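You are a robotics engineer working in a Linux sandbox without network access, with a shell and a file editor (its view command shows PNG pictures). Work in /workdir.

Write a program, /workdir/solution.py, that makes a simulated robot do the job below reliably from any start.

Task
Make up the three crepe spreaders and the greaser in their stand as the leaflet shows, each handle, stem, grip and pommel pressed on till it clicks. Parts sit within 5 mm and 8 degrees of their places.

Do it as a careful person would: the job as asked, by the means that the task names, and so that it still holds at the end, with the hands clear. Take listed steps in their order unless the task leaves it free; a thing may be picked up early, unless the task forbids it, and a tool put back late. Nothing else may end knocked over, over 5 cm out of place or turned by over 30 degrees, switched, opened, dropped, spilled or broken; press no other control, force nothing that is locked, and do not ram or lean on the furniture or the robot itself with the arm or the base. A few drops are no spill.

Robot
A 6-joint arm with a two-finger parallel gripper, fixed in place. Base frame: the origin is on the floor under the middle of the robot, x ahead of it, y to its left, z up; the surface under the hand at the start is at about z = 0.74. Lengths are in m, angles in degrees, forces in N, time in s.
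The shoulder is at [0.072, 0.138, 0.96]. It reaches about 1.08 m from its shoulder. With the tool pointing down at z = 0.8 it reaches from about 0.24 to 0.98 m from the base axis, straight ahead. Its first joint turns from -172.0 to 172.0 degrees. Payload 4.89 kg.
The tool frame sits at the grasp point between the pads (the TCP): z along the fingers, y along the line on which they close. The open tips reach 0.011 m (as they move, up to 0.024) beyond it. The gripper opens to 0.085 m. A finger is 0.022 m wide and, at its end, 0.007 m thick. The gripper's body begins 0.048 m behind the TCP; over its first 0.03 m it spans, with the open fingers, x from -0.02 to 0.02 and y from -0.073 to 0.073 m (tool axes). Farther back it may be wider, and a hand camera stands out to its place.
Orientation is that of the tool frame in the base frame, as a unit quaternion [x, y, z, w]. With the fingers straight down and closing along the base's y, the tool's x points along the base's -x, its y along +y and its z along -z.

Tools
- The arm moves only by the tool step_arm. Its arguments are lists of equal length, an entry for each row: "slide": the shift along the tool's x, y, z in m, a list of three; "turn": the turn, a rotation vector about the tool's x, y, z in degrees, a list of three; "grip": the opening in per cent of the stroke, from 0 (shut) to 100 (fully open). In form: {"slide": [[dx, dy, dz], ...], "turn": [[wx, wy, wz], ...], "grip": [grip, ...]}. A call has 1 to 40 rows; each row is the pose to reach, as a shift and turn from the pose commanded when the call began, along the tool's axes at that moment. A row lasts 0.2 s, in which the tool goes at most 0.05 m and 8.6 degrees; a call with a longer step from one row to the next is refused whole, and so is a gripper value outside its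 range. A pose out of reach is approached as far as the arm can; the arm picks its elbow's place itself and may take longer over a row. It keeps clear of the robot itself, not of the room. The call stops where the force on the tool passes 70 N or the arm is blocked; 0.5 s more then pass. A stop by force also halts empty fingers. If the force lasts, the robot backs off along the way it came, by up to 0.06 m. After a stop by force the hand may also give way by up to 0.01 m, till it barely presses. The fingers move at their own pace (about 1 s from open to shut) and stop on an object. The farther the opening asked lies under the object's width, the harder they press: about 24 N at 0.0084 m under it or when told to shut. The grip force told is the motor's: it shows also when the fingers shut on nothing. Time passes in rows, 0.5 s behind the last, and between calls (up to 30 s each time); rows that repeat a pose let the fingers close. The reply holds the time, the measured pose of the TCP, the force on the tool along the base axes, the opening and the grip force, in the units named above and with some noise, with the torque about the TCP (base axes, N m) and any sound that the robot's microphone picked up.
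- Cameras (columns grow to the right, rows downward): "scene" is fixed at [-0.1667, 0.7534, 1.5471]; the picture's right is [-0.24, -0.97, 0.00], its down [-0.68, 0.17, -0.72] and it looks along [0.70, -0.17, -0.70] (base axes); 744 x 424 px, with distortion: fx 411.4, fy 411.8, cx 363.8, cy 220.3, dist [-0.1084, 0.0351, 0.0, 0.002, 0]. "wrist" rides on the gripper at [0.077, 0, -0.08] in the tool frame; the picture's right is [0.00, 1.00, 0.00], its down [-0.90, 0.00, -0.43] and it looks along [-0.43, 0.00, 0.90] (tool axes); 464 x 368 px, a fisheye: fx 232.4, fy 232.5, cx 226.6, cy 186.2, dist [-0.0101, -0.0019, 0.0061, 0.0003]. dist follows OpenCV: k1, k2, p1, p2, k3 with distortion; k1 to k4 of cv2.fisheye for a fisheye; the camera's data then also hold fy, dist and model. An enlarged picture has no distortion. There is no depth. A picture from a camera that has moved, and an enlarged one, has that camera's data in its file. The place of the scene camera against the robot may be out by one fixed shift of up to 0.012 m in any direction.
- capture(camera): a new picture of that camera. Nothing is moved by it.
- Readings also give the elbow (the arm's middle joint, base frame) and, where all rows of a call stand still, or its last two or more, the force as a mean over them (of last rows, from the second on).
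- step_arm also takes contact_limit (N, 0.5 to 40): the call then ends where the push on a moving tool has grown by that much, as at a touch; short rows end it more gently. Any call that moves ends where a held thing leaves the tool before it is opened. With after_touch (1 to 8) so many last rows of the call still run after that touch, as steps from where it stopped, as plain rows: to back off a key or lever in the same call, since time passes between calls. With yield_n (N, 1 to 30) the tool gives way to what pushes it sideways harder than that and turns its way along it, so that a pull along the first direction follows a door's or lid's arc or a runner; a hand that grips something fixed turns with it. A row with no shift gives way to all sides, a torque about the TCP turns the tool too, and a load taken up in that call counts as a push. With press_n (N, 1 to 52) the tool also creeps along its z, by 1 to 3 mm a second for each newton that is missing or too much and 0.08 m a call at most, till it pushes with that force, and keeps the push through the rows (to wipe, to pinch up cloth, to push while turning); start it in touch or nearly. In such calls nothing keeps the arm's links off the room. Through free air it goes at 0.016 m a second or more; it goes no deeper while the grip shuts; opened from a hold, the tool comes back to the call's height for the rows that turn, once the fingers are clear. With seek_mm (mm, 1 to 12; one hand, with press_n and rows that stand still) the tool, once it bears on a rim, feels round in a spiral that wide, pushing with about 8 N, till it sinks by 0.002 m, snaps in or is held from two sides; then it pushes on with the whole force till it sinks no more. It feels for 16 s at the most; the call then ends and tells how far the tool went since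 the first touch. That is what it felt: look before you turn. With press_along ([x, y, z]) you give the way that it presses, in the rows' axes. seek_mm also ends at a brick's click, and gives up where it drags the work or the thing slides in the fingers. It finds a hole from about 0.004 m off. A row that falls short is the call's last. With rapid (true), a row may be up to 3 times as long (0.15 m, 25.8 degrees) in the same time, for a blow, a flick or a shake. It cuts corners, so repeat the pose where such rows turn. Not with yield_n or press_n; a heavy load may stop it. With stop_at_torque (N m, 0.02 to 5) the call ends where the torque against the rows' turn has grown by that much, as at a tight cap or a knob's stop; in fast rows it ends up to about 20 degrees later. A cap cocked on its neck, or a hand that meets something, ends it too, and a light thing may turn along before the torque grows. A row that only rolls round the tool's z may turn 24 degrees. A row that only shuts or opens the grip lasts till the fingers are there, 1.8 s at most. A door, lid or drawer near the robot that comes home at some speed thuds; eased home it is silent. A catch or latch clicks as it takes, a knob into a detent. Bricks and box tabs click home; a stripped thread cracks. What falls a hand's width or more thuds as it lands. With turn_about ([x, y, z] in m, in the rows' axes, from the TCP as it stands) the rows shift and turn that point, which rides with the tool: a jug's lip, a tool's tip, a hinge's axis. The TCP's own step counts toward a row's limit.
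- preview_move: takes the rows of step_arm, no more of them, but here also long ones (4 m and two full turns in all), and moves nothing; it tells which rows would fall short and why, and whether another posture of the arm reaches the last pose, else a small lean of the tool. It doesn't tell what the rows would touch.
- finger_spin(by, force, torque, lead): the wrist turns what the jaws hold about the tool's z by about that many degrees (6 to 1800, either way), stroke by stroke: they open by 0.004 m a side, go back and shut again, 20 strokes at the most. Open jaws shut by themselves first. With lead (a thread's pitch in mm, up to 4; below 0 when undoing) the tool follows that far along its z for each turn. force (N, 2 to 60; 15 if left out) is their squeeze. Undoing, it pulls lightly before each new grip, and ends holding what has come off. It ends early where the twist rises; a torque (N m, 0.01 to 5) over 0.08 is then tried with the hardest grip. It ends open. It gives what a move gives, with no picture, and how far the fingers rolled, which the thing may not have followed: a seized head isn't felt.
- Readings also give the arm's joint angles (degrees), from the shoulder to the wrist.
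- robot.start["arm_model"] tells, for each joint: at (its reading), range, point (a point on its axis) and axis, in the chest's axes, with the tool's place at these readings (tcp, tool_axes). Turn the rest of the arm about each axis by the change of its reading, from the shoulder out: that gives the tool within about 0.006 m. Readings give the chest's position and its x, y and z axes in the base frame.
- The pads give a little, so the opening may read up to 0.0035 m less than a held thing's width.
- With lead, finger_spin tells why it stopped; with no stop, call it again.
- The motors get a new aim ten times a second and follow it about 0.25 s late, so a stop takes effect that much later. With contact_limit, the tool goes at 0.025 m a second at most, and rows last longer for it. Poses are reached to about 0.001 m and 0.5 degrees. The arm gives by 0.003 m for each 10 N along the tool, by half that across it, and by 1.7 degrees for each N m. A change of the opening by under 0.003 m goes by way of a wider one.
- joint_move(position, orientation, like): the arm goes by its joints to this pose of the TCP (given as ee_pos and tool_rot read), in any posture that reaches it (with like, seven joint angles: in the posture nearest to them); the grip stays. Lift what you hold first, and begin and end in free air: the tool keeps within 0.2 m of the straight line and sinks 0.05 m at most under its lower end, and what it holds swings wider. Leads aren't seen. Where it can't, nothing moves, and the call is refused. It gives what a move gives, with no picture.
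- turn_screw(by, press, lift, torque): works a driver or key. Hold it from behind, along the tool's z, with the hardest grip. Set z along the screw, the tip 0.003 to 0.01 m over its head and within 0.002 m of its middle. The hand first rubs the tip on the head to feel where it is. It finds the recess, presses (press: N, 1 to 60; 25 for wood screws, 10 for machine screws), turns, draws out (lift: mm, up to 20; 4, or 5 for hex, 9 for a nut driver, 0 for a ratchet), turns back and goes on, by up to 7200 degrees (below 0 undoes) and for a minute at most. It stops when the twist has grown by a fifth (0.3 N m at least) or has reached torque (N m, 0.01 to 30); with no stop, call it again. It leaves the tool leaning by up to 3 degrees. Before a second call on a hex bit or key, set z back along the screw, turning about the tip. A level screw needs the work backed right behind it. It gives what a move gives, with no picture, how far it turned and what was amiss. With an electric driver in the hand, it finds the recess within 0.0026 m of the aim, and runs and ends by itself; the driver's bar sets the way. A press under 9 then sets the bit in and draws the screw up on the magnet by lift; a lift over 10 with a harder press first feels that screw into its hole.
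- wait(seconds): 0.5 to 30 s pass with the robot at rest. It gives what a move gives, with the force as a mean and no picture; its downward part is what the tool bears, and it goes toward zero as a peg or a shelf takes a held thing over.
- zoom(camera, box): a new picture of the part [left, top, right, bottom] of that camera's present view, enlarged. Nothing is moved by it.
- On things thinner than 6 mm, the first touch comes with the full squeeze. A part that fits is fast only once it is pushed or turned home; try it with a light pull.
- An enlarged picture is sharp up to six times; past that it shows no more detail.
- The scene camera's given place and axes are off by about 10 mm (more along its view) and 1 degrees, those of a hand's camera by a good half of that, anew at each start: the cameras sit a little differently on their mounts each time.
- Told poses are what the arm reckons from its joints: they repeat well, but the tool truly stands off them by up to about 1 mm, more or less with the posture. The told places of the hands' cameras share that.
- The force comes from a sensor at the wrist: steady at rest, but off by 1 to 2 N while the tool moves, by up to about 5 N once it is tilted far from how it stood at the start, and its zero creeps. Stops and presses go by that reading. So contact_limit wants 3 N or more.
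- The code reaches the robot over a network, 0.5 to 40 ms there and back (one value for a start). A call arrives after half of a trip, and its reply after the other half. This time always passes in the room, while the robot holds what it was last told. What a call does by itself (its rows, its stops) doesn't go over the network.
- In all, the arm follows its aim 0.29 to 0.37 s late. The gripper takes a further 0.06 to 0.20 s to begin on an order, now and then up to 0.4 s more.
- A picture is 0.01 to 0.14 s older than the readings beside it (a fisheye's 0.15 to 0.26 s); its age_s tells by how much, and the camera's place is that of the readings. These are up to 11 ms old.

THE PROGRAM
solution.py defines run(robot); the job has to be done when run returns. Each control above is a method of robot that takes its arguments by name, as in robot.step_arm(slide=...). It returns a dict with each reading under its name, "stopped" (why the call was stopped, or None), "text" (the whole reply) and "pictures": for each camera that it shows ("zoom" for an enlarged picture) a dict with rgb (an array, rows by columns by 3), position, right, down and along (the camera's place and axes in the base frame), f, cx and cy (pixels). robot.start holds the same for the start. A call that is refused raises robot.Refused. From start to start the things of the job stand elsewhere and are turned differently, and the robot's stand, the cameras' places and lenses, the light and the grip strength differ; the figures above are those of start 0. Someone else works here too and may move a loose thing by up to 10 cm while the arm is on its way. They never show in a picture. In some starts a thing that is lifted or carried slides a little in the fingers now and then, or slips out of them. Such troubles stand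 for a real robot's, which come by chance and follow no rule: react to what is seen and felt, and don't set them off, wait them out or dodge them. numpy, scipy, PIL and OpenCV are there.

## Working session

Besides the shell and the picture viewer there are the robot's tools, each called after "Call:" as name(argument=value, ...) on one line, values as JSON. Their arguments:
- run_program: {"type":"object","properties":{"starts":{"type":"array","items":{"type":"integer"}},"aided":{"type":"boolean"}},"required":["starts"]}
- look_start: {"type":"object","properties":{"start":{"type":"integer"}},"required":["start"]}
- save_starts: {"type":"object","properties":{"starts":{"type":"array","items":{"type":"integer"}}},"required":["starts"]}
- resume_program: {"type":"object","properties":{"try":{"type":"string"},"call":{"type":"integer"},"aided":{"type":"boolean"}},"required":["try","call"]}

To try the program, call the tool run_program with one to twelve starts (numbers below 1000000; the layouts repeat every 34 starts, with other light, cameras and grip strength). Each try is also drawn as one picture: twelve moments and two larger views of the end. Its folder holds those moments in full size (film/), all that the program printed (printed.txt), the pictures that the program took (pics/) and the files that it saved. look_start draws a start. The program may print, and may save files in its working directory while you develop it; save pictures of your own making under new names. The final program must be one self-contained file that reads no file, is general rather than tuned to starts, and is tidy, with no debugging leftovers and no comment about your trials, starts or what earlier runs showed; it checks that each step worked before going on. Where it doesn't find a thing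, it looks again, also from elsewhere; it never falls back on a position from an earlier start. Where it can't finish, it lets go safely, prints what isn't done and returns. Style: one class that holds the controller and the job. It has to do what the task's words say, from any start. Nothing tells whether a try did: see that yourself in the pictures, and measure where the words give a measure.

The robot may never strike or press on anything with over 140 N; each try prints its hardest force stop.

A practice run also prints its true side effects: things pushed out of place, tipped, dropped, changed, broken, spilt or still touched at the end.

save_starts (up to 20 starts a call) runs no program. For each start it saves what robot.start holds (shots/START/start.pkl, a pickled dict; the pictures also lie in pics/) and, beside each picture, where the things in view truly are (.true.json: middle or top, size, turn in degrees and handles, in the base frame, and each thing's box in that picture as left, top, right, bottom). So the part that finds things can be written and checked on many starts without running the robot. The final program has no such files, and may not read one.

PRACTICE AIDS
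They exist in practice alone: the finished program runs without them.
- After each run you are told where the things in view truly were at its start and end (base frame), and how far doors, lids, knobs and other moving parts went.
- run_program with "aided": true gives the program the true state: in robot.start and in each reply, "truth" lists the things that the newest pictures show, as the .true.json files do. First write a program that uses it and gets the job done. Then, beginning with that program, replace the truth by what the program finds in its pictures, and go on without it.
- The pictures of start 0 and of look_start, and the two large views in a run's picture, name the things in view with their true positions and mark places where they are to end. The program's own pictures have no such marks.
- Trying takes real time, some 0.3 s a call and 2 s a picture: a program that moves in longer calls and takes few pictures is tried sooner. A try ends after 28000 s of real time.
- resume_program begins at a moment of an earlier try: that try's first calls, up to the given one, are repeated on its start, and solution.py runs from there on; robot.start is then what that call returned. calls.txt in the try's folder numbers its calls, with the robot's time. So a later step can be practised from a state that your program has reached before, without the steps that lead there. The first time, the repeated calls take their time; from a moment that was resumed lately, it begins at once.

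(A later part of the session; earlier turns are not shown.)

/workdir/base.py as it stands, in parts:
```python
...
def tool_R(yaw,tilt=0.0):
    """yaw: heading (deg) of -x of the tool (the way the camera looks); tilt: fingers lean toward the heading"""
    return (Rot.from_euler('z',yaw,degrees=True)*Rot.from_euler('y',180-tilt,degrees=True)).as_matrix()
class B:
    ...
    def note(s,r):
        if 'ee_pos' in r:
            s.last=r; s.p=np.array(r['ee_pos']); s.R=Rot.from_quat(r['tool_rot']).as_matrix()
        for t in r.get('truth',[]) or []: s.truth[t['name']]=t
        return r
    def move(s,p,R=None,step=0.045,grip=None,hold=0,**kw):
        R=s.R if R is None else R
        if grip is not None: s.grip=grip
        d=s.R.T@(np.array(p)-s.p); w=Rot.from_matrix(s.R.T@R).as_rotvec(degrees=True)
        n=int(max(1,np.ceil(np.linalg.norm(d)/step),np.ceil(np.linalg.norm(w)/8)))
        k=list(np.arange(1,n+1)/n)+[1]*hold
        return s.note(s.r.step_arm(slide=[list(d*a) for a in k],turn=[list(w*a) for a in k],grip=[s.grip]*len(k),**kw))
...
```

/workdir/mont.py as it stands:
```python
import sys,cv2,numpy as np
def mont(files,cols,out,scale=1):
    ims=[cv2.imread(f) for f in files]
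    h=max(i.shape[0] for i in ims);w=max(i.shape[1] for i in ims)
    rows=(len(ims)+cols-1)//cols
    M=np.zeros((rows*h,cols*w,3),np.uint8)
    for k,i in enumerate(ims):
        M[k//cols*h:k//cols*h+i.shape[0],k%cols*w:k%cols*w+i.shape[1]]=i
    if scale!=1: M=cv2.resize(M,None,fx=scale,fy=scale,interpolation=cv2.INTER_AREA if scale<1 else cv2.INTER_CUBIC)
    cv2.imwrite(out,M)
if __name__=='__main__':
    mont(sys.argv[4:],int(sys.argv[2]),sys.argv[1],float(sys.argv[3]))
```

```bash
cd /workdir; cut -c1-520 runs/003_start0/printed.txt; ls runs/003_start0/pics; cat runs/003_start0/calls.txt | cut -c1-200; python3 mont.py tmp/a.png 3 1 runs/003_start0/pics/00[3-9]_*.png
```

```text
2.227766752243042 time: 3.5
ee_pos: [0.5004, 0.4995, 1.0504]
tool_rot: [-0.38, 0.925, 0.001, 0.001]
wrist_force: [0.1, 0.1, 0.1]
wrist_torque: [0.0, 0.01, 0.02]
grip_width: 0.0852
grasp_force: 0.0
joint angles: [36.9, 22.7, 0.0, 76.1, 98.9, 89.9, -7.8]
elbow: [0.1869, 0.104, 1.3521]
joints allow a turn about the tool's z of: [180.0, -160.0]
chest position: [0.0001, -0.0, 0.9602]
chest axes: [[1.0, 0.0, 0.0], [0.0, 1.0, 0.0], [0.0, 0.0, 1.0]] dict_keys(['stopped', 'text', 'time', 'ee_pos', 'tool_rot', 'wrist_force', 'wrist_torque', 'grip_width', 'grasp_force', 'joint angles', 'elbow', "joints allow a turn about the tool's z of", 'chest position', 'chest axes', 'truth', 'pictures']) dict_keys([])
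2.847705602645874 time: 4.7
ee_pos: [0.5494, 0.5499, 0.9807]
tool_rot: [-0.384, 0.923, 0.0, -0.002]
wrist_force: [-0.4, 0.3, 0.7]
wrist_torque: [-0.04, -0.05, -0.01]
grip_width: 0.0852
grasp_force: 0.0
joint angles: [37.8, 34.8, 0.0, 67.9, 102.5, 90.0, -7.4]
elbow: [0.2468, 0.1541, 1.3092]
joints allow a turn about the tool's z of: [180.0, -160.0]
chest position: [0.0001, -0.0, 0.9602]
chest axes: [[1.0, 0.0, 0.0001], [0.0, 1.0, 0.0], [-0.0001, 0.0, 1.0]]
3.647484302520752 time: 6.3
ee_pos: [0.5496, 0.5507, 0.9792]
tool_rot: [-0.384, 0.923, 0.001, 0.0]
wrist_force: [0.0, 0.2, -0.1]
wrist_torque: [-0.05, 0.0, 0.01]
grip_width: 0.0852
grasp_force: 0.1
joint angles: [37.9, 34.8, 0.0, 68.0, 102.8, 89.9, -7.3]
elbow: [0.2471, 0.155, 1.3091]
joints allow a turn about the tool's z of: [180.0, -160.0]
chest position: [0.0001, -0.0, 0.9602]
chest axes: [[1.0, 0.0, 0.0], [0.0, 1.0, 0.0], [0.0, 0.0, 1.0]]
5.342980623245239 taken dict_keys(['stopped', 'text', 'taken', 'truth', 'pictures']) {'position': array([0.496 , 0.4963, 1.0592]), 'right': array([-7.103e-01,  7.039e-01,  1.000e-04]), 'down': array([0.6357, 0.6413, 0.4295]), 'along': array([ 0.3023,  0.3052, -0.903 ]), 'f': 232.4, 'cx': 226.6, 'cy': 186.2, 'fy': 232.5, 'dist': array([-0.0101, -0.0019,  0.0061,  0.0003]), 'model': 'fisheye', 'age_s': 0.21}
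6.120474815368652 0.47 times; it has an f, cx and cy of its own {'position': array([0.496 , 0.4963, 1.0592]), 'right': array([-7.103e-01,  7.039e-01,  1.000e-04]), 'down': array([0.6357, 0.6413, 0.4295]), 'along': array([ 0.3023,  0.3052, -0.903 ]), 'f': 108.2, 'cx': 231.8, 'cy': 231.8, 'age_s': 0.207, 'rgb': (464, 464, 3)}
6.828834295272827 1.29 times; it has an f, cx and cy of its own {'position': array([0.496 , 0.4963, 1.0592]), 'right': array([-7.103e-01,  7.039e-01,  1.000e-04]), 'down': array([0.6357, 0.6413, 0.4295]), 'along': array([ 0.3023,  0.3052, -0.903 ]), 'f': 300.0, 'cx': 223.7, 'cy': 339.9, 'age_s': 0.213, 'rgb': (464, 464, 3)}
7.485726356506348 1.70 times; it has an f, cx and cy of its own {'position': array([0.496 , 0.4962, 1.0592]), 'right': array([-7.103e-01,  7.039e-01,  2.000e-04]), 'down': array([0.6357, 0.6413, 0.4295]), 'along': array([ 0.3023,  0.3052, -0.903 ]), 'f': 396.2, 'cx': 218.7, 'cy': 236.8, 'age_s': 0.21, 'rgb': (464, 464, 3)}
8.146604061126709 5.92 times; it has an f, cx and cy of its own {'position': array([0.496 , 0.4962, 1.0592]), 'right': array([-7.103e-01,  7.039e-01,  2.000e-04]), 'down': array([0.6357, 0.6413, 0.4295]), 'along': array([ 0.3023,  0.3053, -0.903 ]), 'f': 1374.9, 'cx': 220.1, 'cy': 266.4, 'age_s': 0.217, 'rgb': (464, 464, 3)}
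8.710097312927246 1.09 times; it has an f, cx and cy of its own {'position': array([0.496 , 0.4962, 1.0592]), 'right': array([-7.103e-01,  7.039e-01,  2.000e-04]), 'down': array([0.6357, 0.6413, 0.4295]), 'along': array([ 0.3023,  0.3053, -0.903 ]), 'f': 252.2, 'cx': 540.7, 'cy': 540.7, 'age_s': 0.213, 'rgb': (464, 464, 3)}
{'stopped': None, 'text': 'would fall short: row 1 (row 1: joint 3 at its end (1 is at the shoulder); short by 0.15 m and 0.0 degrees; no clear posture reaches the last pose from here)', 'would fall short': 'row 1 (row 1: joint 3 at its end (1 is at the shoulder); short by 0.15 m and 0.0 degrees; no clear posture reaches the last pose from here)', 'truth': [{'name': 'spreader stand', 'centre': [0.544, 0.544, 0.756], 'size': [0.3, 0.22, 0.032], 'yaw': 69.0, 'tilt': 0, 'foot_top_z': [0.74, 0.772]}, {'name': 'short sp
{'stopped': None, 'text': 'every row is in reach', 'every row is in reach': '', 'truth': [{'name': 'spreader stand', 'centre': [0.544, 0.544, 0.756], 'size': [0.3, 0.22, 0.032], 'yaw': 69.0, 'tilt': 0, 'foot_top_z': [0.74, 0.772]}, {'name': 'short spreader bar', 'centre': [0.303, 0.715, 0.76], 'size': [0.018, 0.12, 0.04], 'yaw': -71.0, 'tilt': 0, 'foot_top_z': [0.74, 0.78]}, {'name': 'medium spreader bar', 'centre': [0.392, 0.707, 0.76], 'size': [0.018, 0.15, 0.04], 'yaw': 131.0, 'tilt': 0, 'foot_top_z': [0.74, 0.7
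{'stopped': None, 'text': 'every row is in reach', 'every row is in reach': '', 'truth': [{'name': 'spreader stand', 'centre': [0.544, 0.544, 0.756], 'size': [0.3, 0.22, 0.032], 'yaw': 69.0, 'tilt': 0, 'foot_top_z': [0.74, 0.772]}, {'name': 'short spreader bar', 'centre': [0.303, 0.715, 0.76], 'size': [0.018, 0.12, 0.04], 'yaw': -71.0, 'tilt': 0, 'foot_top_z': [0.74, 0.78]}, {'name': 'medium spreader bar', 'centre': [0.392, 0.707, 0.76], 'size': [0.018, 0.15, 0.04], 'yaw': 131.0, 'tilt': 0, 'foot_top_z': [0.74, 0.7
000_scene.json
000_scene.png
000_wrist.json
000_wrist.png
005_wrist.json
005_wrist.png
006_zoom.json
006_zoom.png
007_zoom.json
007_zoom.png
008_zoom.json
008_zoom.png
009_zoom.json
009_zoom.png
010_zoom.json
010_zoom.png
1 3.5 s step_arm
2 4.7 s step_arm
3 6.3 s step_arm
4 6.3 s capture
5 6.3 s zoom
6 6.4 s zoom
7 6.4 s zoom
8 6.5 s zoom
9 6.5 s zoom
10 6.5 s preview_move
11 6.5 s preview_move
12 6.6 s preview_move
```

View /workdir/tmp/a.png

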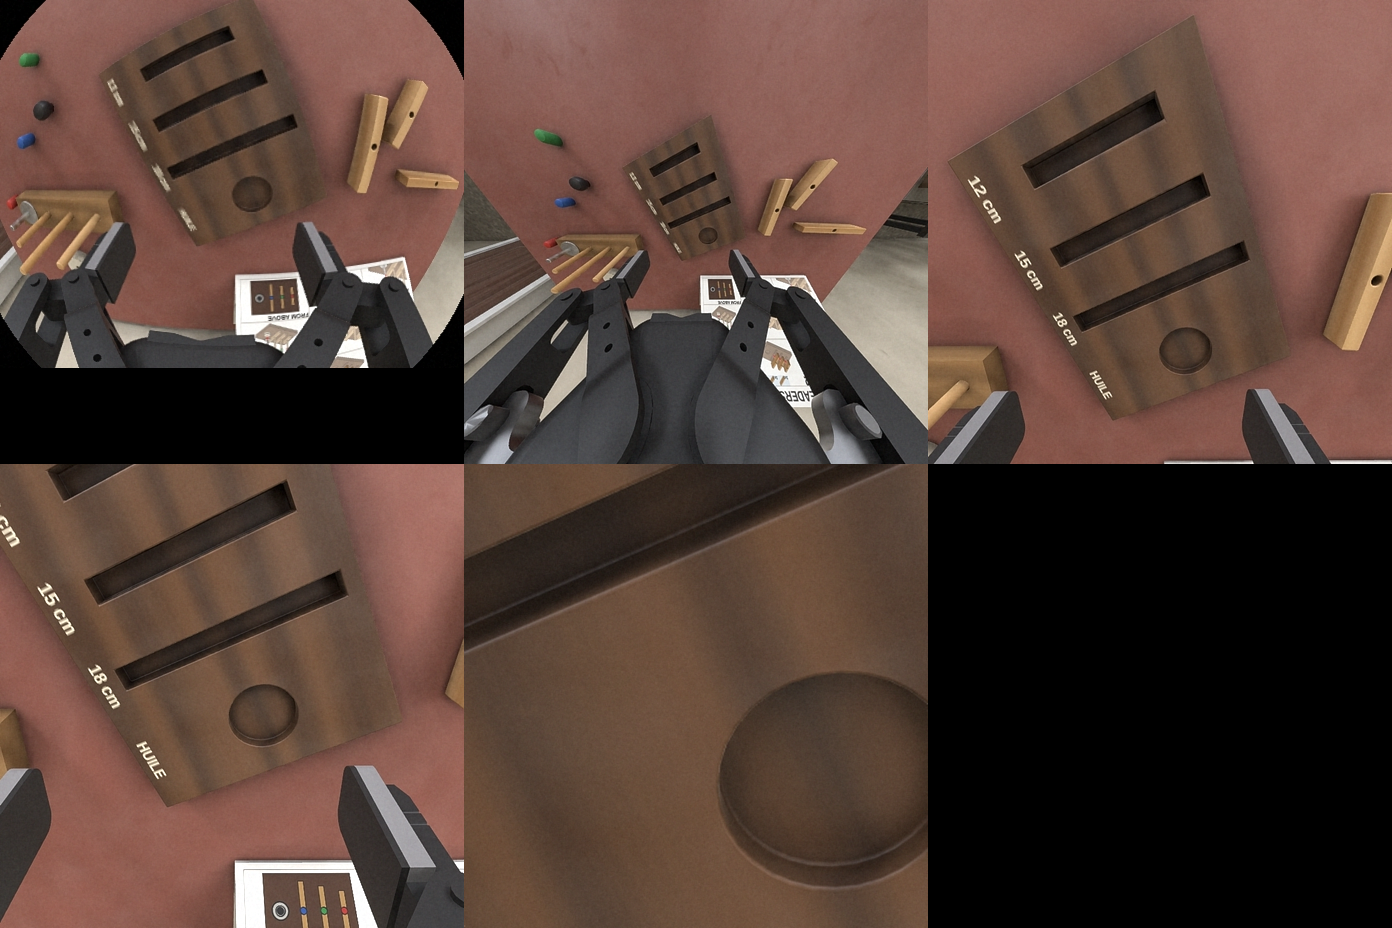

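```bash
cd /workdir; cat >> base.py <<'E'
    def cam(s):
        C=np.array([[0,1,0],[-0.9023,0,-0.4309],[-0.4309,0,0.9023]]).T
        return s.p+s.R@np.array([0.077,0,-0.08]), s.R@C
    def zoom_at(s,P,radius):
        c,C=s.cam(); v=C.T@(np.array(P)-c); d=np.linalg.norm(v)
        th=np.arccos(v[2]/d); u=v[:2]/max(1e-9,np.linalg.norm(v[:2]))*th*232.4+[226.6,186.2]
        h=max(20,radius/d*232.4)
        box=[int(max(0,u[0]-h)),int(max(0,u[1]-h)),int(min(464,u[0]+h)),int(min(368,u[1]+h))]
        r=s.note(s.r.zoom(camera='wrist',box=box)); p=r['pictures']['zoom']; p['tcp']=s.p.copy(); p['R']=s.R.copy(); p['q']=s.last['joint angles']
        return p
    def view(s,P,yaw,dist,tilt=0,off=0):
        """put the camera so that P is dist away, on a ray off degrees above the optical axis"""
        R=tool_R(yaw,tilt); a=np.radians(25.5-off)
        ray=R@np.array([-np.sin(a),0,np.cos(a)])
        return s.move(np.array(P)-ray*dist-R@np.array([0.077,0,-0.08]),R,hold=1)
E
cat base.py > solution.py; cat >> solution.py <<'E'
def run(robot):
    b=B(robot)
    T=b.truth
    S=np.array(T['spreader stand']['centre']); S[2]=0.772
    out={}
    b.move([0.5,0.5,1.05],tool_R(45))
    k=0
    for yaw,d,tilt,off in [(45,0.33,0,15),(135,0.33,0,15),(200,0.33,0,20),(120,0.27,-15,15),(45,0.27,20,15),(-45,0.33,0,15),(-100,0.33,0,20),(-20,0.27,-20,10),(45,0.45,0,15)]:
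        r=b.view(S,yaw,d,tilt,off); print(r['text'].replace('\n',' ')[:300])
        out[f'stand{k}']=b.zoom_at(S,0.15); k+=1
    b.move([0.5,0.5,1.05],tool_R(45))
    for nm,z,rad,dist,tilt in [('short spreader bar',0.77,0.065,0.18,0),('short spreader bar',0.78,0.02,0.15,0),('green grip',0.757,0.03,0.16,0),('green grip',0.757,0.03,0.16,40),('black pommel',0.757,0.03,0.16,0),('black pommel',0.757,0.03,0.16,40)]:
        P=np.array(T[nm]['centre']); P[2]=z
        b.move(b.p*[1,1,0]+[0,0,1.0]); b.move([P[0]-0.05,P[1],1.0],tool_R(20))
        r=b.view(P,10 if 'bar' not in nm else 45,dist,tilt,0); print(r['text'].replace('\n',' ')[:300])
        out[f'{nm}{k}']=b.zoom_at(P,rad); k+=1
    b.move(b.p*[1,1,0]+[0,0,1.0])
    b.move([0.7,0.33,0.92],tool_R(35,35))
    for nm,z,rad in [('greaser stem',0.8,0.045),('felt puck',0.755,0.04),('short spreader handle',0.87,0.02),('short spreader handle',0.78,0.02),('short spreader handle',0.8,0.15)]:
        P=np.array(T[nm]['centre']); P[2]=z
        out[f'{nm}{k}']=b.zoom_at(P,rad); k+=1
    pickle.dump(out,open('views.pkl','wb'))
E
```

```text
(no output)
```

Call:
run_program(starts=[0], aided=true)

```text
start 0: the program ran to its end; ended at 65 s after 51 calls; force stops 0; side effects: none; picture: runs/004_start0/film.png
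truly, at the start (base frame, m): spreader stand middle [0.544, 0.544, 0.756], turned 69.0 degrees; short spreader bar middle [0.303, 0.715, 0.76], turned -71.0 degrees; medium spreader bar middle [0.392, 0.707, 0.76], turned 131.0 degrees; long spreader bar middle [0.305, 0.879, 0.76], turned -137.0 degrees; felt puck middle [0.953, 0.511, 0.754], turned 173.0 degrees; short spreader handle middle [0.86, 0.406, 0.81], turned -45.0 degrees; red grip middle [0.947, 0.303, 0.757], turned 115.0 degrees; medium spreader handle middle [0.778, 0.488, 0.822], turned -45.0 degrees; green grip middle [0.659, 0.216, 0.757], turned -118.0 degrees; long spreader handle middle [0.819, 0.447, 0.835], turned -45.0 degrees; blue grip middle [0.783, 0.288, 0.757], turned 156.0 degrees; greaser stem middle [0.904, 0.362, 0.797], turned -45.0 degrees; black pommel middle [0.705, 0.3, 0.756], turned 51.0 degrees
truly, at the end (base frame, m): spreader stand middle [0.544, 0.544, 0.756], turned 69.0 degrees; short spreader bar middle [0.303, 0.715, 0.76], turned -71.0 degrees; medium spreader bar middle [0.392, 0.707, 0.76], turned 131.0 degrees; long spreader bar middle [0.305, 0.879, 0.76], turned -137.0 degrees; felt puck middle [0.953, 0.511, 0.754], turned 173.0 degrees; short spreader handle middle [0.86, 0.406, 0.81], turned -45.0 degrees; red grip middle [0.947, 0.303, 0.757], turned 115.0 degrees; medium spreader handle middle [0.778, 0.488, 0.822], turned -45.0 degrees; green grip middle [0.659, 0.216, 0.757], turned -118.0 degrees; long spreader handle middle [0.819, 0.447, 0.835], turned -45.0 degrees; blue grip middle [0.783, 0.288, 0.757], turned 156.0 degrees; greaser stem middle [0.904, 0.362, 0.797], turned -45.0 degrees; black pommel middle [0.705, 0.3, 0.756], turned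 51.0 degrees; drilled block middle [0.841, 0.425, 0.758], turned -45.0 degrees
, 0.0, 74.1, 100.9, 89.9, 135.0] elbow: [0.2138, 0.1168, 1.339] joints allow a turn about t
time: 25.9 ee_pos: [0.6056, 0.522, 0.9396] tool_rot: [0.17, 0.97, 0.029, -0.173] wrist_force: [0.5, -0.3, 1.5] wrist_torque: [-0.02, -0.01, -0.03] grip_width: 0.0852 grasp_force: 0.1 joint angles: [28.6, 45.2, 0.0, 54.9, 86.4, 75.0, 46.8] elbow: [0.3208, 0.151, 1.2591] joints allow a turn about the 
time: 28.6 ee_pos: [0.5403, 0.5399, 1.1349] tool_rot: [-0.381, 0.925, 0.002, 0.002] wrist_force: [0.4, 0.2, -0.1] wrist_torque: [-0.02, 0.04, -0.01] grip_width: 0.0852 grasp_force: 0.1 joint angles: [37.6, 31.3, 0.0, 51.0, 82.4, 89.8, -7.2] elbow: [0.2302, 0.1401, 1.323] joints allow a turn about th
time: 35.0 ee_pos: [0.3027, 0.7144, 0.8529] tool_rot: [-0.38, 0.925, 0.003, -0.001] wrist_force: [0.1, 0.3, 0.5] wrist_torque: [-0.06, 0.01, 0.01] grip_width: 0.0852 grasp_force: 0.0 joint angles: [60.9, 43.2, 0.0, 73.4, 116.8, 89.7, 16.2] elbow: [0.1948, 0.2569, 1.2701] joints allow a turn about th
time: 39.5 ee_pos: [0.3123, 0.7235, 0.8351] tool_rot: [-0.383, 0.924, 0.0, -0.004] wrist_force: [-0.2, 0.1, 0.0] wrist_torque: [-0.02, -0.03, 0.0] grip_width: 0.0852 grasp_force: 0.1 joint angles: [60.6, 46.1, 0.0, 70.8, 116.5, 89.7, 15.6] elbow: [0.2039, 0.2701, 1.2547] joints allow a turn about th
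time: 47.8 ee_pos: [0.6669, 0.2169, 0.821] tool_rot: [-0.086, 0.996, 0.002, 0.001] wrist_force: [-0.6, -0.2, 0.0] wrist_torque: [-0.01, -0.07, -0.02] grip_width: 0.0852 grasp_force: 0.1 joint angles: [7.6, 32.9, 0.0, 97.6, 130.7, 89.8, -2.3] elbow: [0.2882, 0.037, 1.3169] joints allow a turn about t
time: 52.2 ee_pos: [0.6245, 0.2097, 0.8127] tool_rot: [-0.082, 0.936, 0.03, 0.342] wrist_force: [-3.2, -1.5, -2.8] wrist_torque: [0.26, -0.6, 0.11] grip_width: 0.0852 grasp_force: 0.1 joint angles: [6.7, 34.7, 0.0, 128.9, 203.6, 87.9, -2.5] elbow: [0.3, 0.035, 1.3089] joints allow a turn about the t
time: 57.5 ee_pos: [0.7129, 0.3023, 0.8209] tool_rot: [-0.088, 0.996, 0.003, -0.002] wrist_force: [0.2, 0.0, 0.0] wrist_torque: [-0.01, 0.01, -0.02] grip_width: 0.0852 grasp_force: 0.0 joint angles: [14.0, 41.3, 0.0, 82.2, 123.3, 89.6, 3.9] elbow: [0.3301, 0.074, 1.2788] joints allow a turn about th
time: 61.9 ee_pos: [0.6699, 0.2943, 0.8117] tool_rot: [-0.084, 0.937, 0.031, 0.338] wrist_force: [-3.3, -1.6, -2.5] wrist_torque: [0.26, -0.59, 0.11] grip_width: 0.0852 grasp_force: 0.1 joint angles: [15.6, 39.3, 0.0, 115.6, 194.4, 93.3, 4.1] elbow: [0.317, 0.0792, 1.289] joints allow a turn about t
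```

```bash
cd /workdir; ls runs/004_start0 ; ls runs/004_start0/pics/*zoom.png | wc -l; F=(runs/004_start0/pics/*zoom.png); python3 mont.py tmp/a.png 3 1 ${F[@]:0:9}; python3 mont.py tmp/b.png 4 1 ${F[@]:9}
```

```text
calls.txt
film
film.png
pics
printed.txt
solution.py
views.pkl
20
```

View /workdir/tmp/a.png

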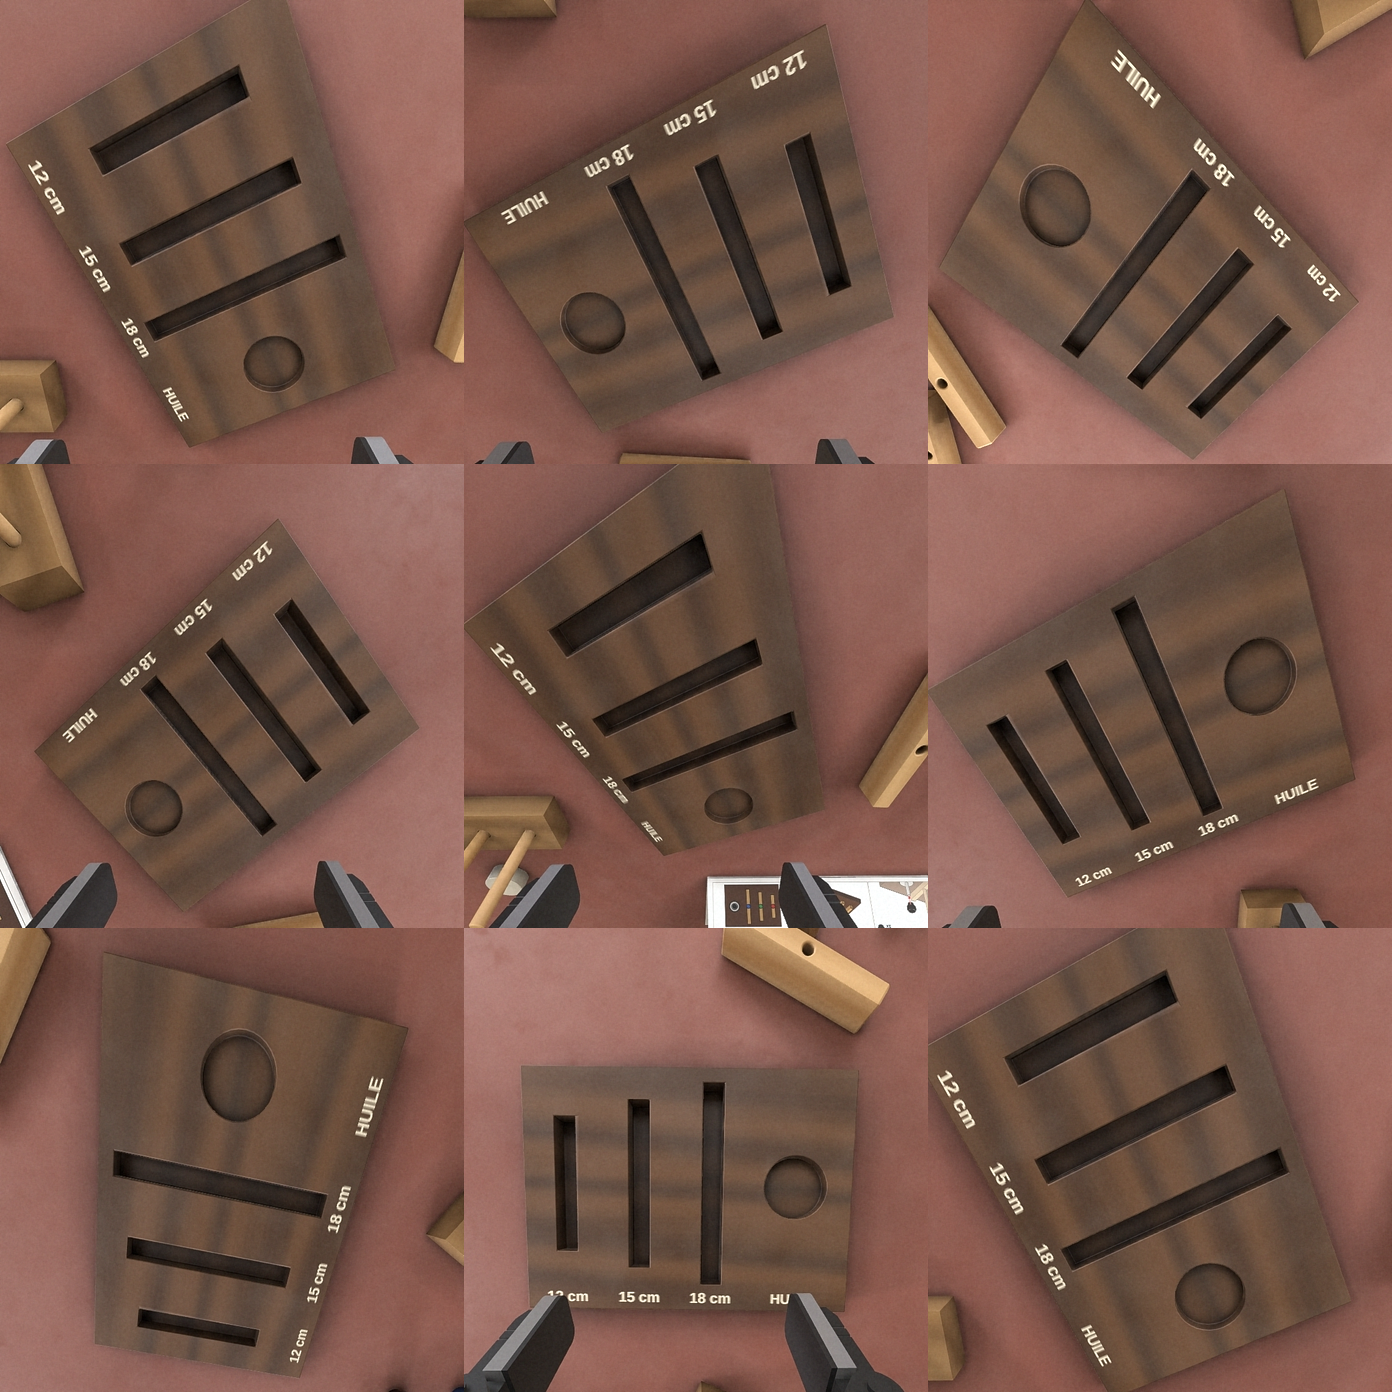

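View /workdir/tmp/b.png

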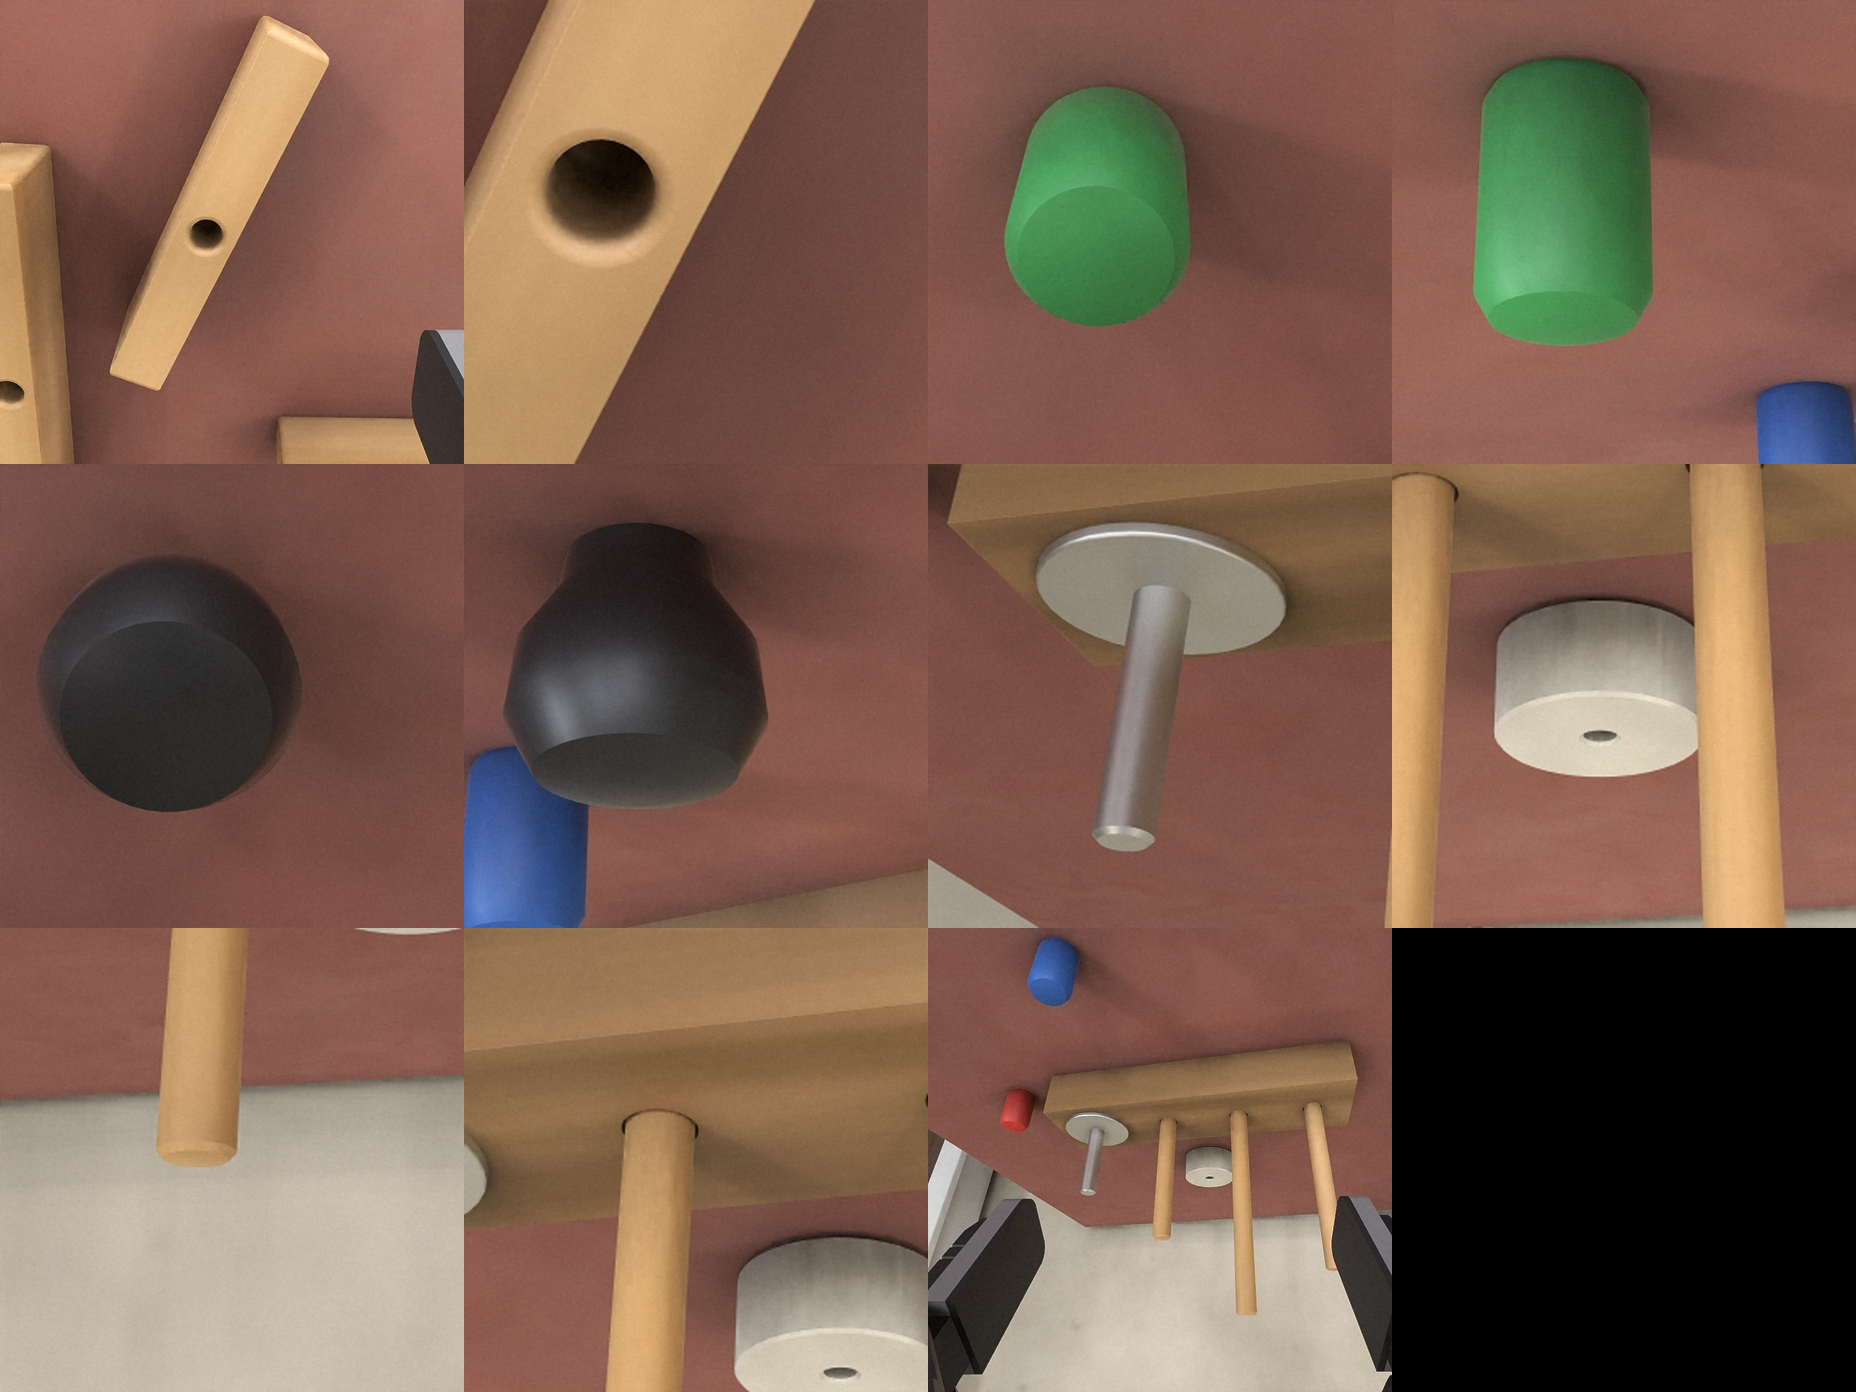

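```bash
cd /workdir; cat > tmp/ba0.py <<'E'
import pickle,numpy as np,cv2
from scipy.spatial.transform import Rotation as Rot
from scipy.optimize import least_squares
from scipy.ndimage import map_coordinates,gaussian_filter1d
V=pickle.load(open('runs/004_start0/views.pkl','rb'))
views=[V[f'stand{k}'] for k in range(9)]
def proj(v,P,cal):
    C=np.array([v['right'],v['down'],v['along']]).T
    u,_,w=np.linalg.svd(C);C=u@w
    c=v['position']+C@cal[:3]; C=C@Rot.from_rotvec(cal[3:6]).as_matrix()
    q=(P-c)@C
    f=v['f']*(1+(cal[6] if len(cal)>6 else 0))
    return np.c_[q[:,0]/q[:,2]*f+v['cx'],q[:,1]/q[:,2]*f+v['cy']]
def rect(v,pose,cal,z=0.772):
    X,Y=np.meshgrid(np.arange(-0.17,0.17,0.0004),np.arange(0.13,-0.13,-0.0004))
    a=pose[2];P=np.c_[pose[0]+X.ravel()*np.cos(a)-Y.ravel()*np.sin(a),pose[1]+X.ravel()*np.sin(a)+Y.ravel()*np.cos(a),np.full(X.size,z)]
    u=proj(v,P,cal).astype(np.float32)
    return cv2.remap(v['rgb'],u[:,0].reshape(X.shape),u[:,1].reshape(X.shape),cv2.INTER_LINEAR)
if __name__=='__main__':
    im=[rect(views[k],[0.544,0.544,np.radians(69)],np.zeros(6)) for k in (1,5)]
    cv2.imwrite('tmp/a.png',np.hstack(im)[...,::-1])
E
python3 tmp/ba0.py
```

```text
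(no output)
```

View /workdir/tmp/a.png

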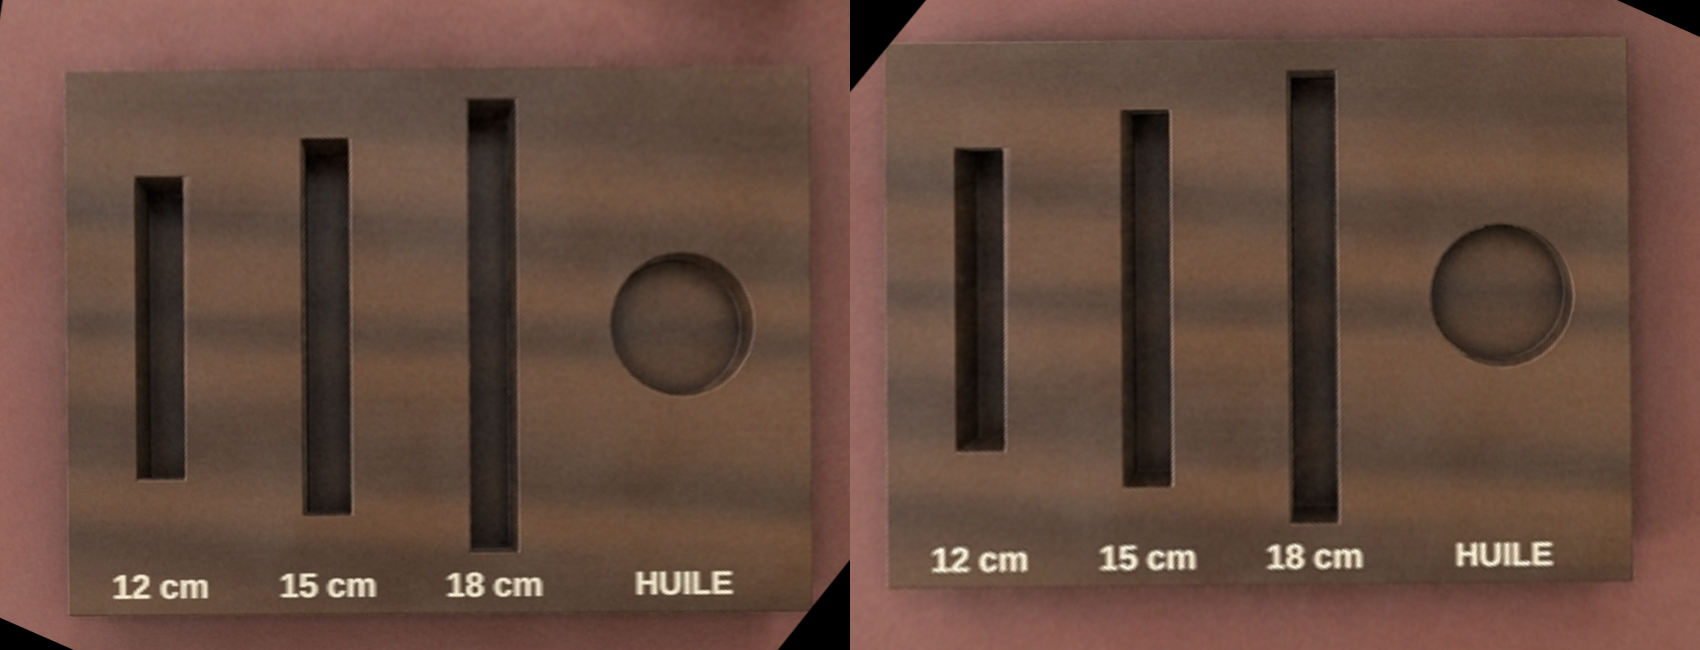

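```bash
cd /workdir; cat > tmp/ba1.py <<'E'
import sys; sys.path.insert(0,'tmp')
from ba0 import *
np.set_printoptions(precision=3,suppress=True,linewidth=160)
def model(g):
    P=[];N=[];K=[]
    def rectangle(cx,cy,w,l,kind):
        for s in(-1,1):
            for t in np.arange(-l/2+0.004,l/2-0.003,0.004) if False else np.linspace(-l/2+0.003,l/2-0.003,30): P.append([cx+s*w/2,cy+t]);N.append([s,0]);K.append(kind)
            for t in np.linspace(-w/2+0.003,w/2-0.003,30 if kind else 8): P.append([cx+t,cy+s*l/2]);N.append([0,s]);K.append(kind)
    for i,L in enumerate((0.12,0.15,0.18)): rectangle(g[i],g[4],0.018+g[5],L+g[6],0)
    rectangle(0,0,0.3,0.22,1)
    for a in np.linspace(0,2*np.pi,40,endpoint=False):
        P.append([g[3]+g[7]*np.cos(a),g[8]+g[7]*np.sin(a)]);N.append([np.cos(a),np.sin(a)]);K.append(2)
    return np.array(P),np.array(N,float),np.array(K)
def world(P,pose):
    a=pose[2];return np.c_[pose[0]+P[:,0]*np.cos(a)-P[:,1]*np.sin(a),pose[1]+P[:,0]*np.sin(a)+P[:,1]*np.cos(a),np.full(len(P),pose[3])]
def measure(v,g,pose,cal,rng):
    P,N,K=model(g); T=np.c_[-N[:,1],N[:,0]]
    u=proj(v,world(P,pose),cal); t=proj(v,world(P+T*1e-4,pose),cal)-u; t/=np.linalg.norm(t,axis=1)[:,None]
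    n=np.c_[t[:,1],-t[:,0]]; o=proj(v,world(P+N*1e-4,pose),cal)-u; n*=np.sign((n*o).sum(1))[:,None]
    im=np.log(v['rgb'].astype(float)+8); s=np.arange(-rng-2,rng+2.01,0.25)
    prof=0
    for k in(-2,-1,0,1,2):
        q=u[:,None]+n[:,None]*s[None,:,None]+t[:,None]*k
        prof=prof+np.stack([map_coordinates(im[...,c],[q[...,1],q[...,0]],order=1,mode='nearest') for c in range(3)],-1)/5
    d=gaussian_filter1d(prof,3,axis=1,order=1)*4
    sc=np.where((K==1)[:,None],(d[...,0]+d[...,2]-2*d[...,1]),d.mean(-1))
    sc[:,:8]=0;sc[:,-8:]=0
    i=sc.argmax(1); r=np.arange(len(i)); i=np.clip(i,1,len(s)-2)
    a,b,c=sc[r,i-1],sc[r,i],sc[r,i+1]; off=s[i]+0.25*0.5*(a-c)/(a-2*b+c-1e-12)
    ok=(b>0.03)&(u>6).all(1)&(u<457).all(1)&(abs(off)<rng-0.3)
    cam=v['position']; W=world(P,pose); Nw=world(N,[0,0,pose[2],0]); facing=((cam-W)*Nw).sum(1)
    ok&=~((K==1)&(facing>-0.005))
    return u+n*off[:,None],n,ok,facing
g=np.array([-0.112,-0.045,0.022,0.098,0.006,0.002,0.002,0.0285,0.006]); pose=np.array([0.544,0.544,np.radians(69.4),0.772]); cal=np.zeros(7)
def run(g,pose,cal,rng,freeg,freez,freef):
    M=[measure(v,g,pose,cal,rng) for v in views]
    def res(x,split=False):
        gg=g+x[:9]*freeg; pp=pose+x[9:13]*[1,1,1,freez]; cc=cal+x[13:]*[1,1,1,1,1,1,freef]
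        W=world(model(gg)[0],pp)
        out=[(((proj(v,W,cc)-m[0])*m[1]).sum(1))[m[2]] for v,m in zip(views,M)]
        return out if split else np.r_[np.concatenate(out),x*1e-2]
    r=least_squares(res,np.zeros(20),loss='soft_l1',f_scale=0.5,x_scale=1e-3); x=r.x
    print(rng,[round(float(np.median(abs(o))),2) for o in res(x,True)])
    return g+x[:9]*freeg,pose+x[9:13]*[1,1,1,freez],cal+x[13:]*[1,1,1,1,1,1,freef],M
for rng in(14,10,6,3): g,pose,cal,M=run(g,pose,cal,rng,0,0,0)
for rng in(3,3): g,pose,cal,M=run(g,pose,cal,rng,1,0,0)
print(g*1e3,pose*[1e3,1e3,57.3,1e3],cal*[1e3,1e3,1e3,57.3,57.3,57.3,100])
for rng in(3,): g2,pose2,cal2,M=run(g,pose,cal,rng,1,1,0)
print(g2*1e3,pose2*[1e3,1e3,57.3,1e3],cal2*[1e3,1e3,1e3,57.3,57.3,57.3,100])
for rng in(3,): g2,pose2,cal2,M=run(g,pose,cal,rng,1,1,1)
print(g2*1e3,pose2*[1e3,1e3,57.3,1e3],cal2*[1e3,1e3,1e3,57.3,57.3,57.3,100])
for v,m in zip(views,M):
    f=lambda x:(((proj(v,world(model(g)[0],pose+x),cal)-m[0])*m[1]).sum(1))[m[2]]
    r=least_squares(f,np.zeros(4),loss='soft_l1',f_scale=0.5,x_scale=1e-3); print(r.x*[1e3,1e3,57.3,1e3],np.median(abs(f(r.x))))
pickle.dump(cal,open('tmp/cal0.pkl','wb'))
E
python3 tmp/ba1.py
```

```text
14 [0.5, 0.49, 0.36, 0.41, 0.59, 0.41, 0.39, 0.39, 0.5]
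10 [0.43, 0.45, 0.32, 0.35, 0.52, 0.36, 0.33, 0.33, 0.41]
6 [0.42, 0.45, 0.32, 0.35, 0.51, 0.35, 0.33, 0.33, 0.41]
3 [0.4, 0.44, 0.32, 0.36, 0.5, 0.33, 0.33, 0.32, 0.32]
3 [0.25, 0.26, 0.16, 0.24, 0.25, 0.23, 0.17, 0.21, 0.26]
3 [0.23, 0.26, 0.16, 0.24, 0.26, 0.23, 0.18, 0.22, 0.22]
[-112.134  -45.071   22.009   98.072    6.002    1.146    1.836   28.513    6.121] [544.382 542.894  68.949 772.   ] [ 7.764  5.552 -0.339  0.39  -0.105  0.473  0.   ]
3 [0.24, 0.26, 0.17, 0.22, 0.25, 0.23, 0.17, 0.21, 0.2]
[-112.116  -45.066   22.012   98.071    5.997    1.14     1.821   28.512    6.121] [544.378 542.885  68.935 772.247] [ 7.816  5.691 -0.529  0.396 -0.116  0.482  0.   ]
3 [0.24, 0.26, 0.17, 0.21, 0.26, 0.23, 0.17, 0.21, 0.2]
[-112.125  -45.074   22.009   98.073    5.996    1.142    1.826   28.514    6.122] [544.378 542.889  68.939 772.274] [ 7.804  5.658 -0.421  0.388 -0.113  0.478 -0.056]
[ 0.044 -0.106 -0.028 -0.331] 0.17783208933531014
[-0.299  0.009 -0.022 -0.079] 0.19474853084064206
[-0.056  0.014 -0.121 -0.148] 0.13375773008986638
[ 0.232 -0.132  0.063  0.304] 0.16877650077254847
[ 0.117  0.178  0.003 -0.614] 0.2224518372700718
[-0.119  0.093  0.043  0.078] 0.21759801056134395
[-0.07   0.118  0.045  0.181] 0.17110521823154984
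[ 0.214 -0.138 -0.116  0.242] 0.16527277254659292
[0.148 0.029 0.073 0.367] 0.13726941543241877
```

```bash
cd /workdir; cat base.py > solution.py; cat >> solution.py <<'E'
np.set_printoptions(precision=2,suppress=True,linewidth=160)
def scene_zoom(robot,P,h=60):
    c=robot.start['pictures']['scene']; v=np.array([c['right'],c['down'],c['along']])@(np.array(P)-c['position']); x=v[:2]/v[2]; r2=x@x
    u=x*(1+c['dist'][0]*r2+c['dist'][1]*r2*r2)*c['f']+[c['cx'],c['cy']]
    return robot.zoom(camera='scene',box=[int(u[0]-h*1.75),int(u[1]-h),int(u[0]+h*1.75),int(u[1]+h)])
def run(robot):
    b=B(robot)
    cp,cR=b.p.copy(),b.R.copy()
    def go(p,R,step=0.045,hold=0,**kw):
        nonlocal cp,cR
        d=cR.T@(np.array(p)-cp); w=Rot.from_matrix(cR.T@R).as_rotvec(degrees=True)
        n=int(max(1,np.ceil(np.linalg.norm(d)/step),np.ceil(np.linalg.norm(w)/8)))
        k=list(np.arange(1,n+1)/n)+[1]*hold
        t0=b.last['time']
        r=b.note(robot.step_arm(slide=[list(d*a) for a in k],turn=[list(w*a) for a in k],grip=[b.grip]*len(k),**kw))
        cp,cR=np.array(p),R
        print('d',d*1e3,'err',(b.p-cp)*1e3,Rot.from_matrix(b.R@cR.T).as_rotvec(degrees=True),'dt %.1f'%(r['time']-t0),r['wrist_force'],r['stopped'])
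    P=np.array([0.5,0.5,0.95]);R=tool_R(45)
    go(P,R); go(P,R); go(P,R,hold=4)
    for d in ([1,0,0],[2,0,0],[2,1,0],[2,1,-10],[2,1,-20],[2,1,-30],[2.5,1,-30],[2,1,-30],[1.5,1,-30],[1,1,-30],[1,0.5,-30],[1,0,-30],[1,0,-50],[1,0,-30],[0,0,0]): go(P+np.array(d)*1e-3,R)
    for d in ([0,0,-30],[0,0,0],[0,0,-30]): go(P+np.array(d)*1e-3,R,step=0.004)
    for d in ([0,0,0],[0,0,-30]): go(P+np.array(d)*1e-3,R,contact_limit=5)
    for a in (45.3,45.6,46,45.5,45): go(P,tool_R(a))
    P=np.array([0.4,0.62,0.95])
    for yaw,tilt,g in((75,0,100),(165,0,100),(165,0,35),(165,0,0),(75,0,0)):
        b.grip=g; go(P,tool_R(yaw,tilt),hold=5); print(b.last['grip_width']); scene_zoom(robot,P+[0,0,0.05],45)
        robot.zoom(camera='wrist',box=[116,150,348,368])
    scene_zoom(robot,P+[0,0,0.15],110)
E
```

```text
(no output)
```

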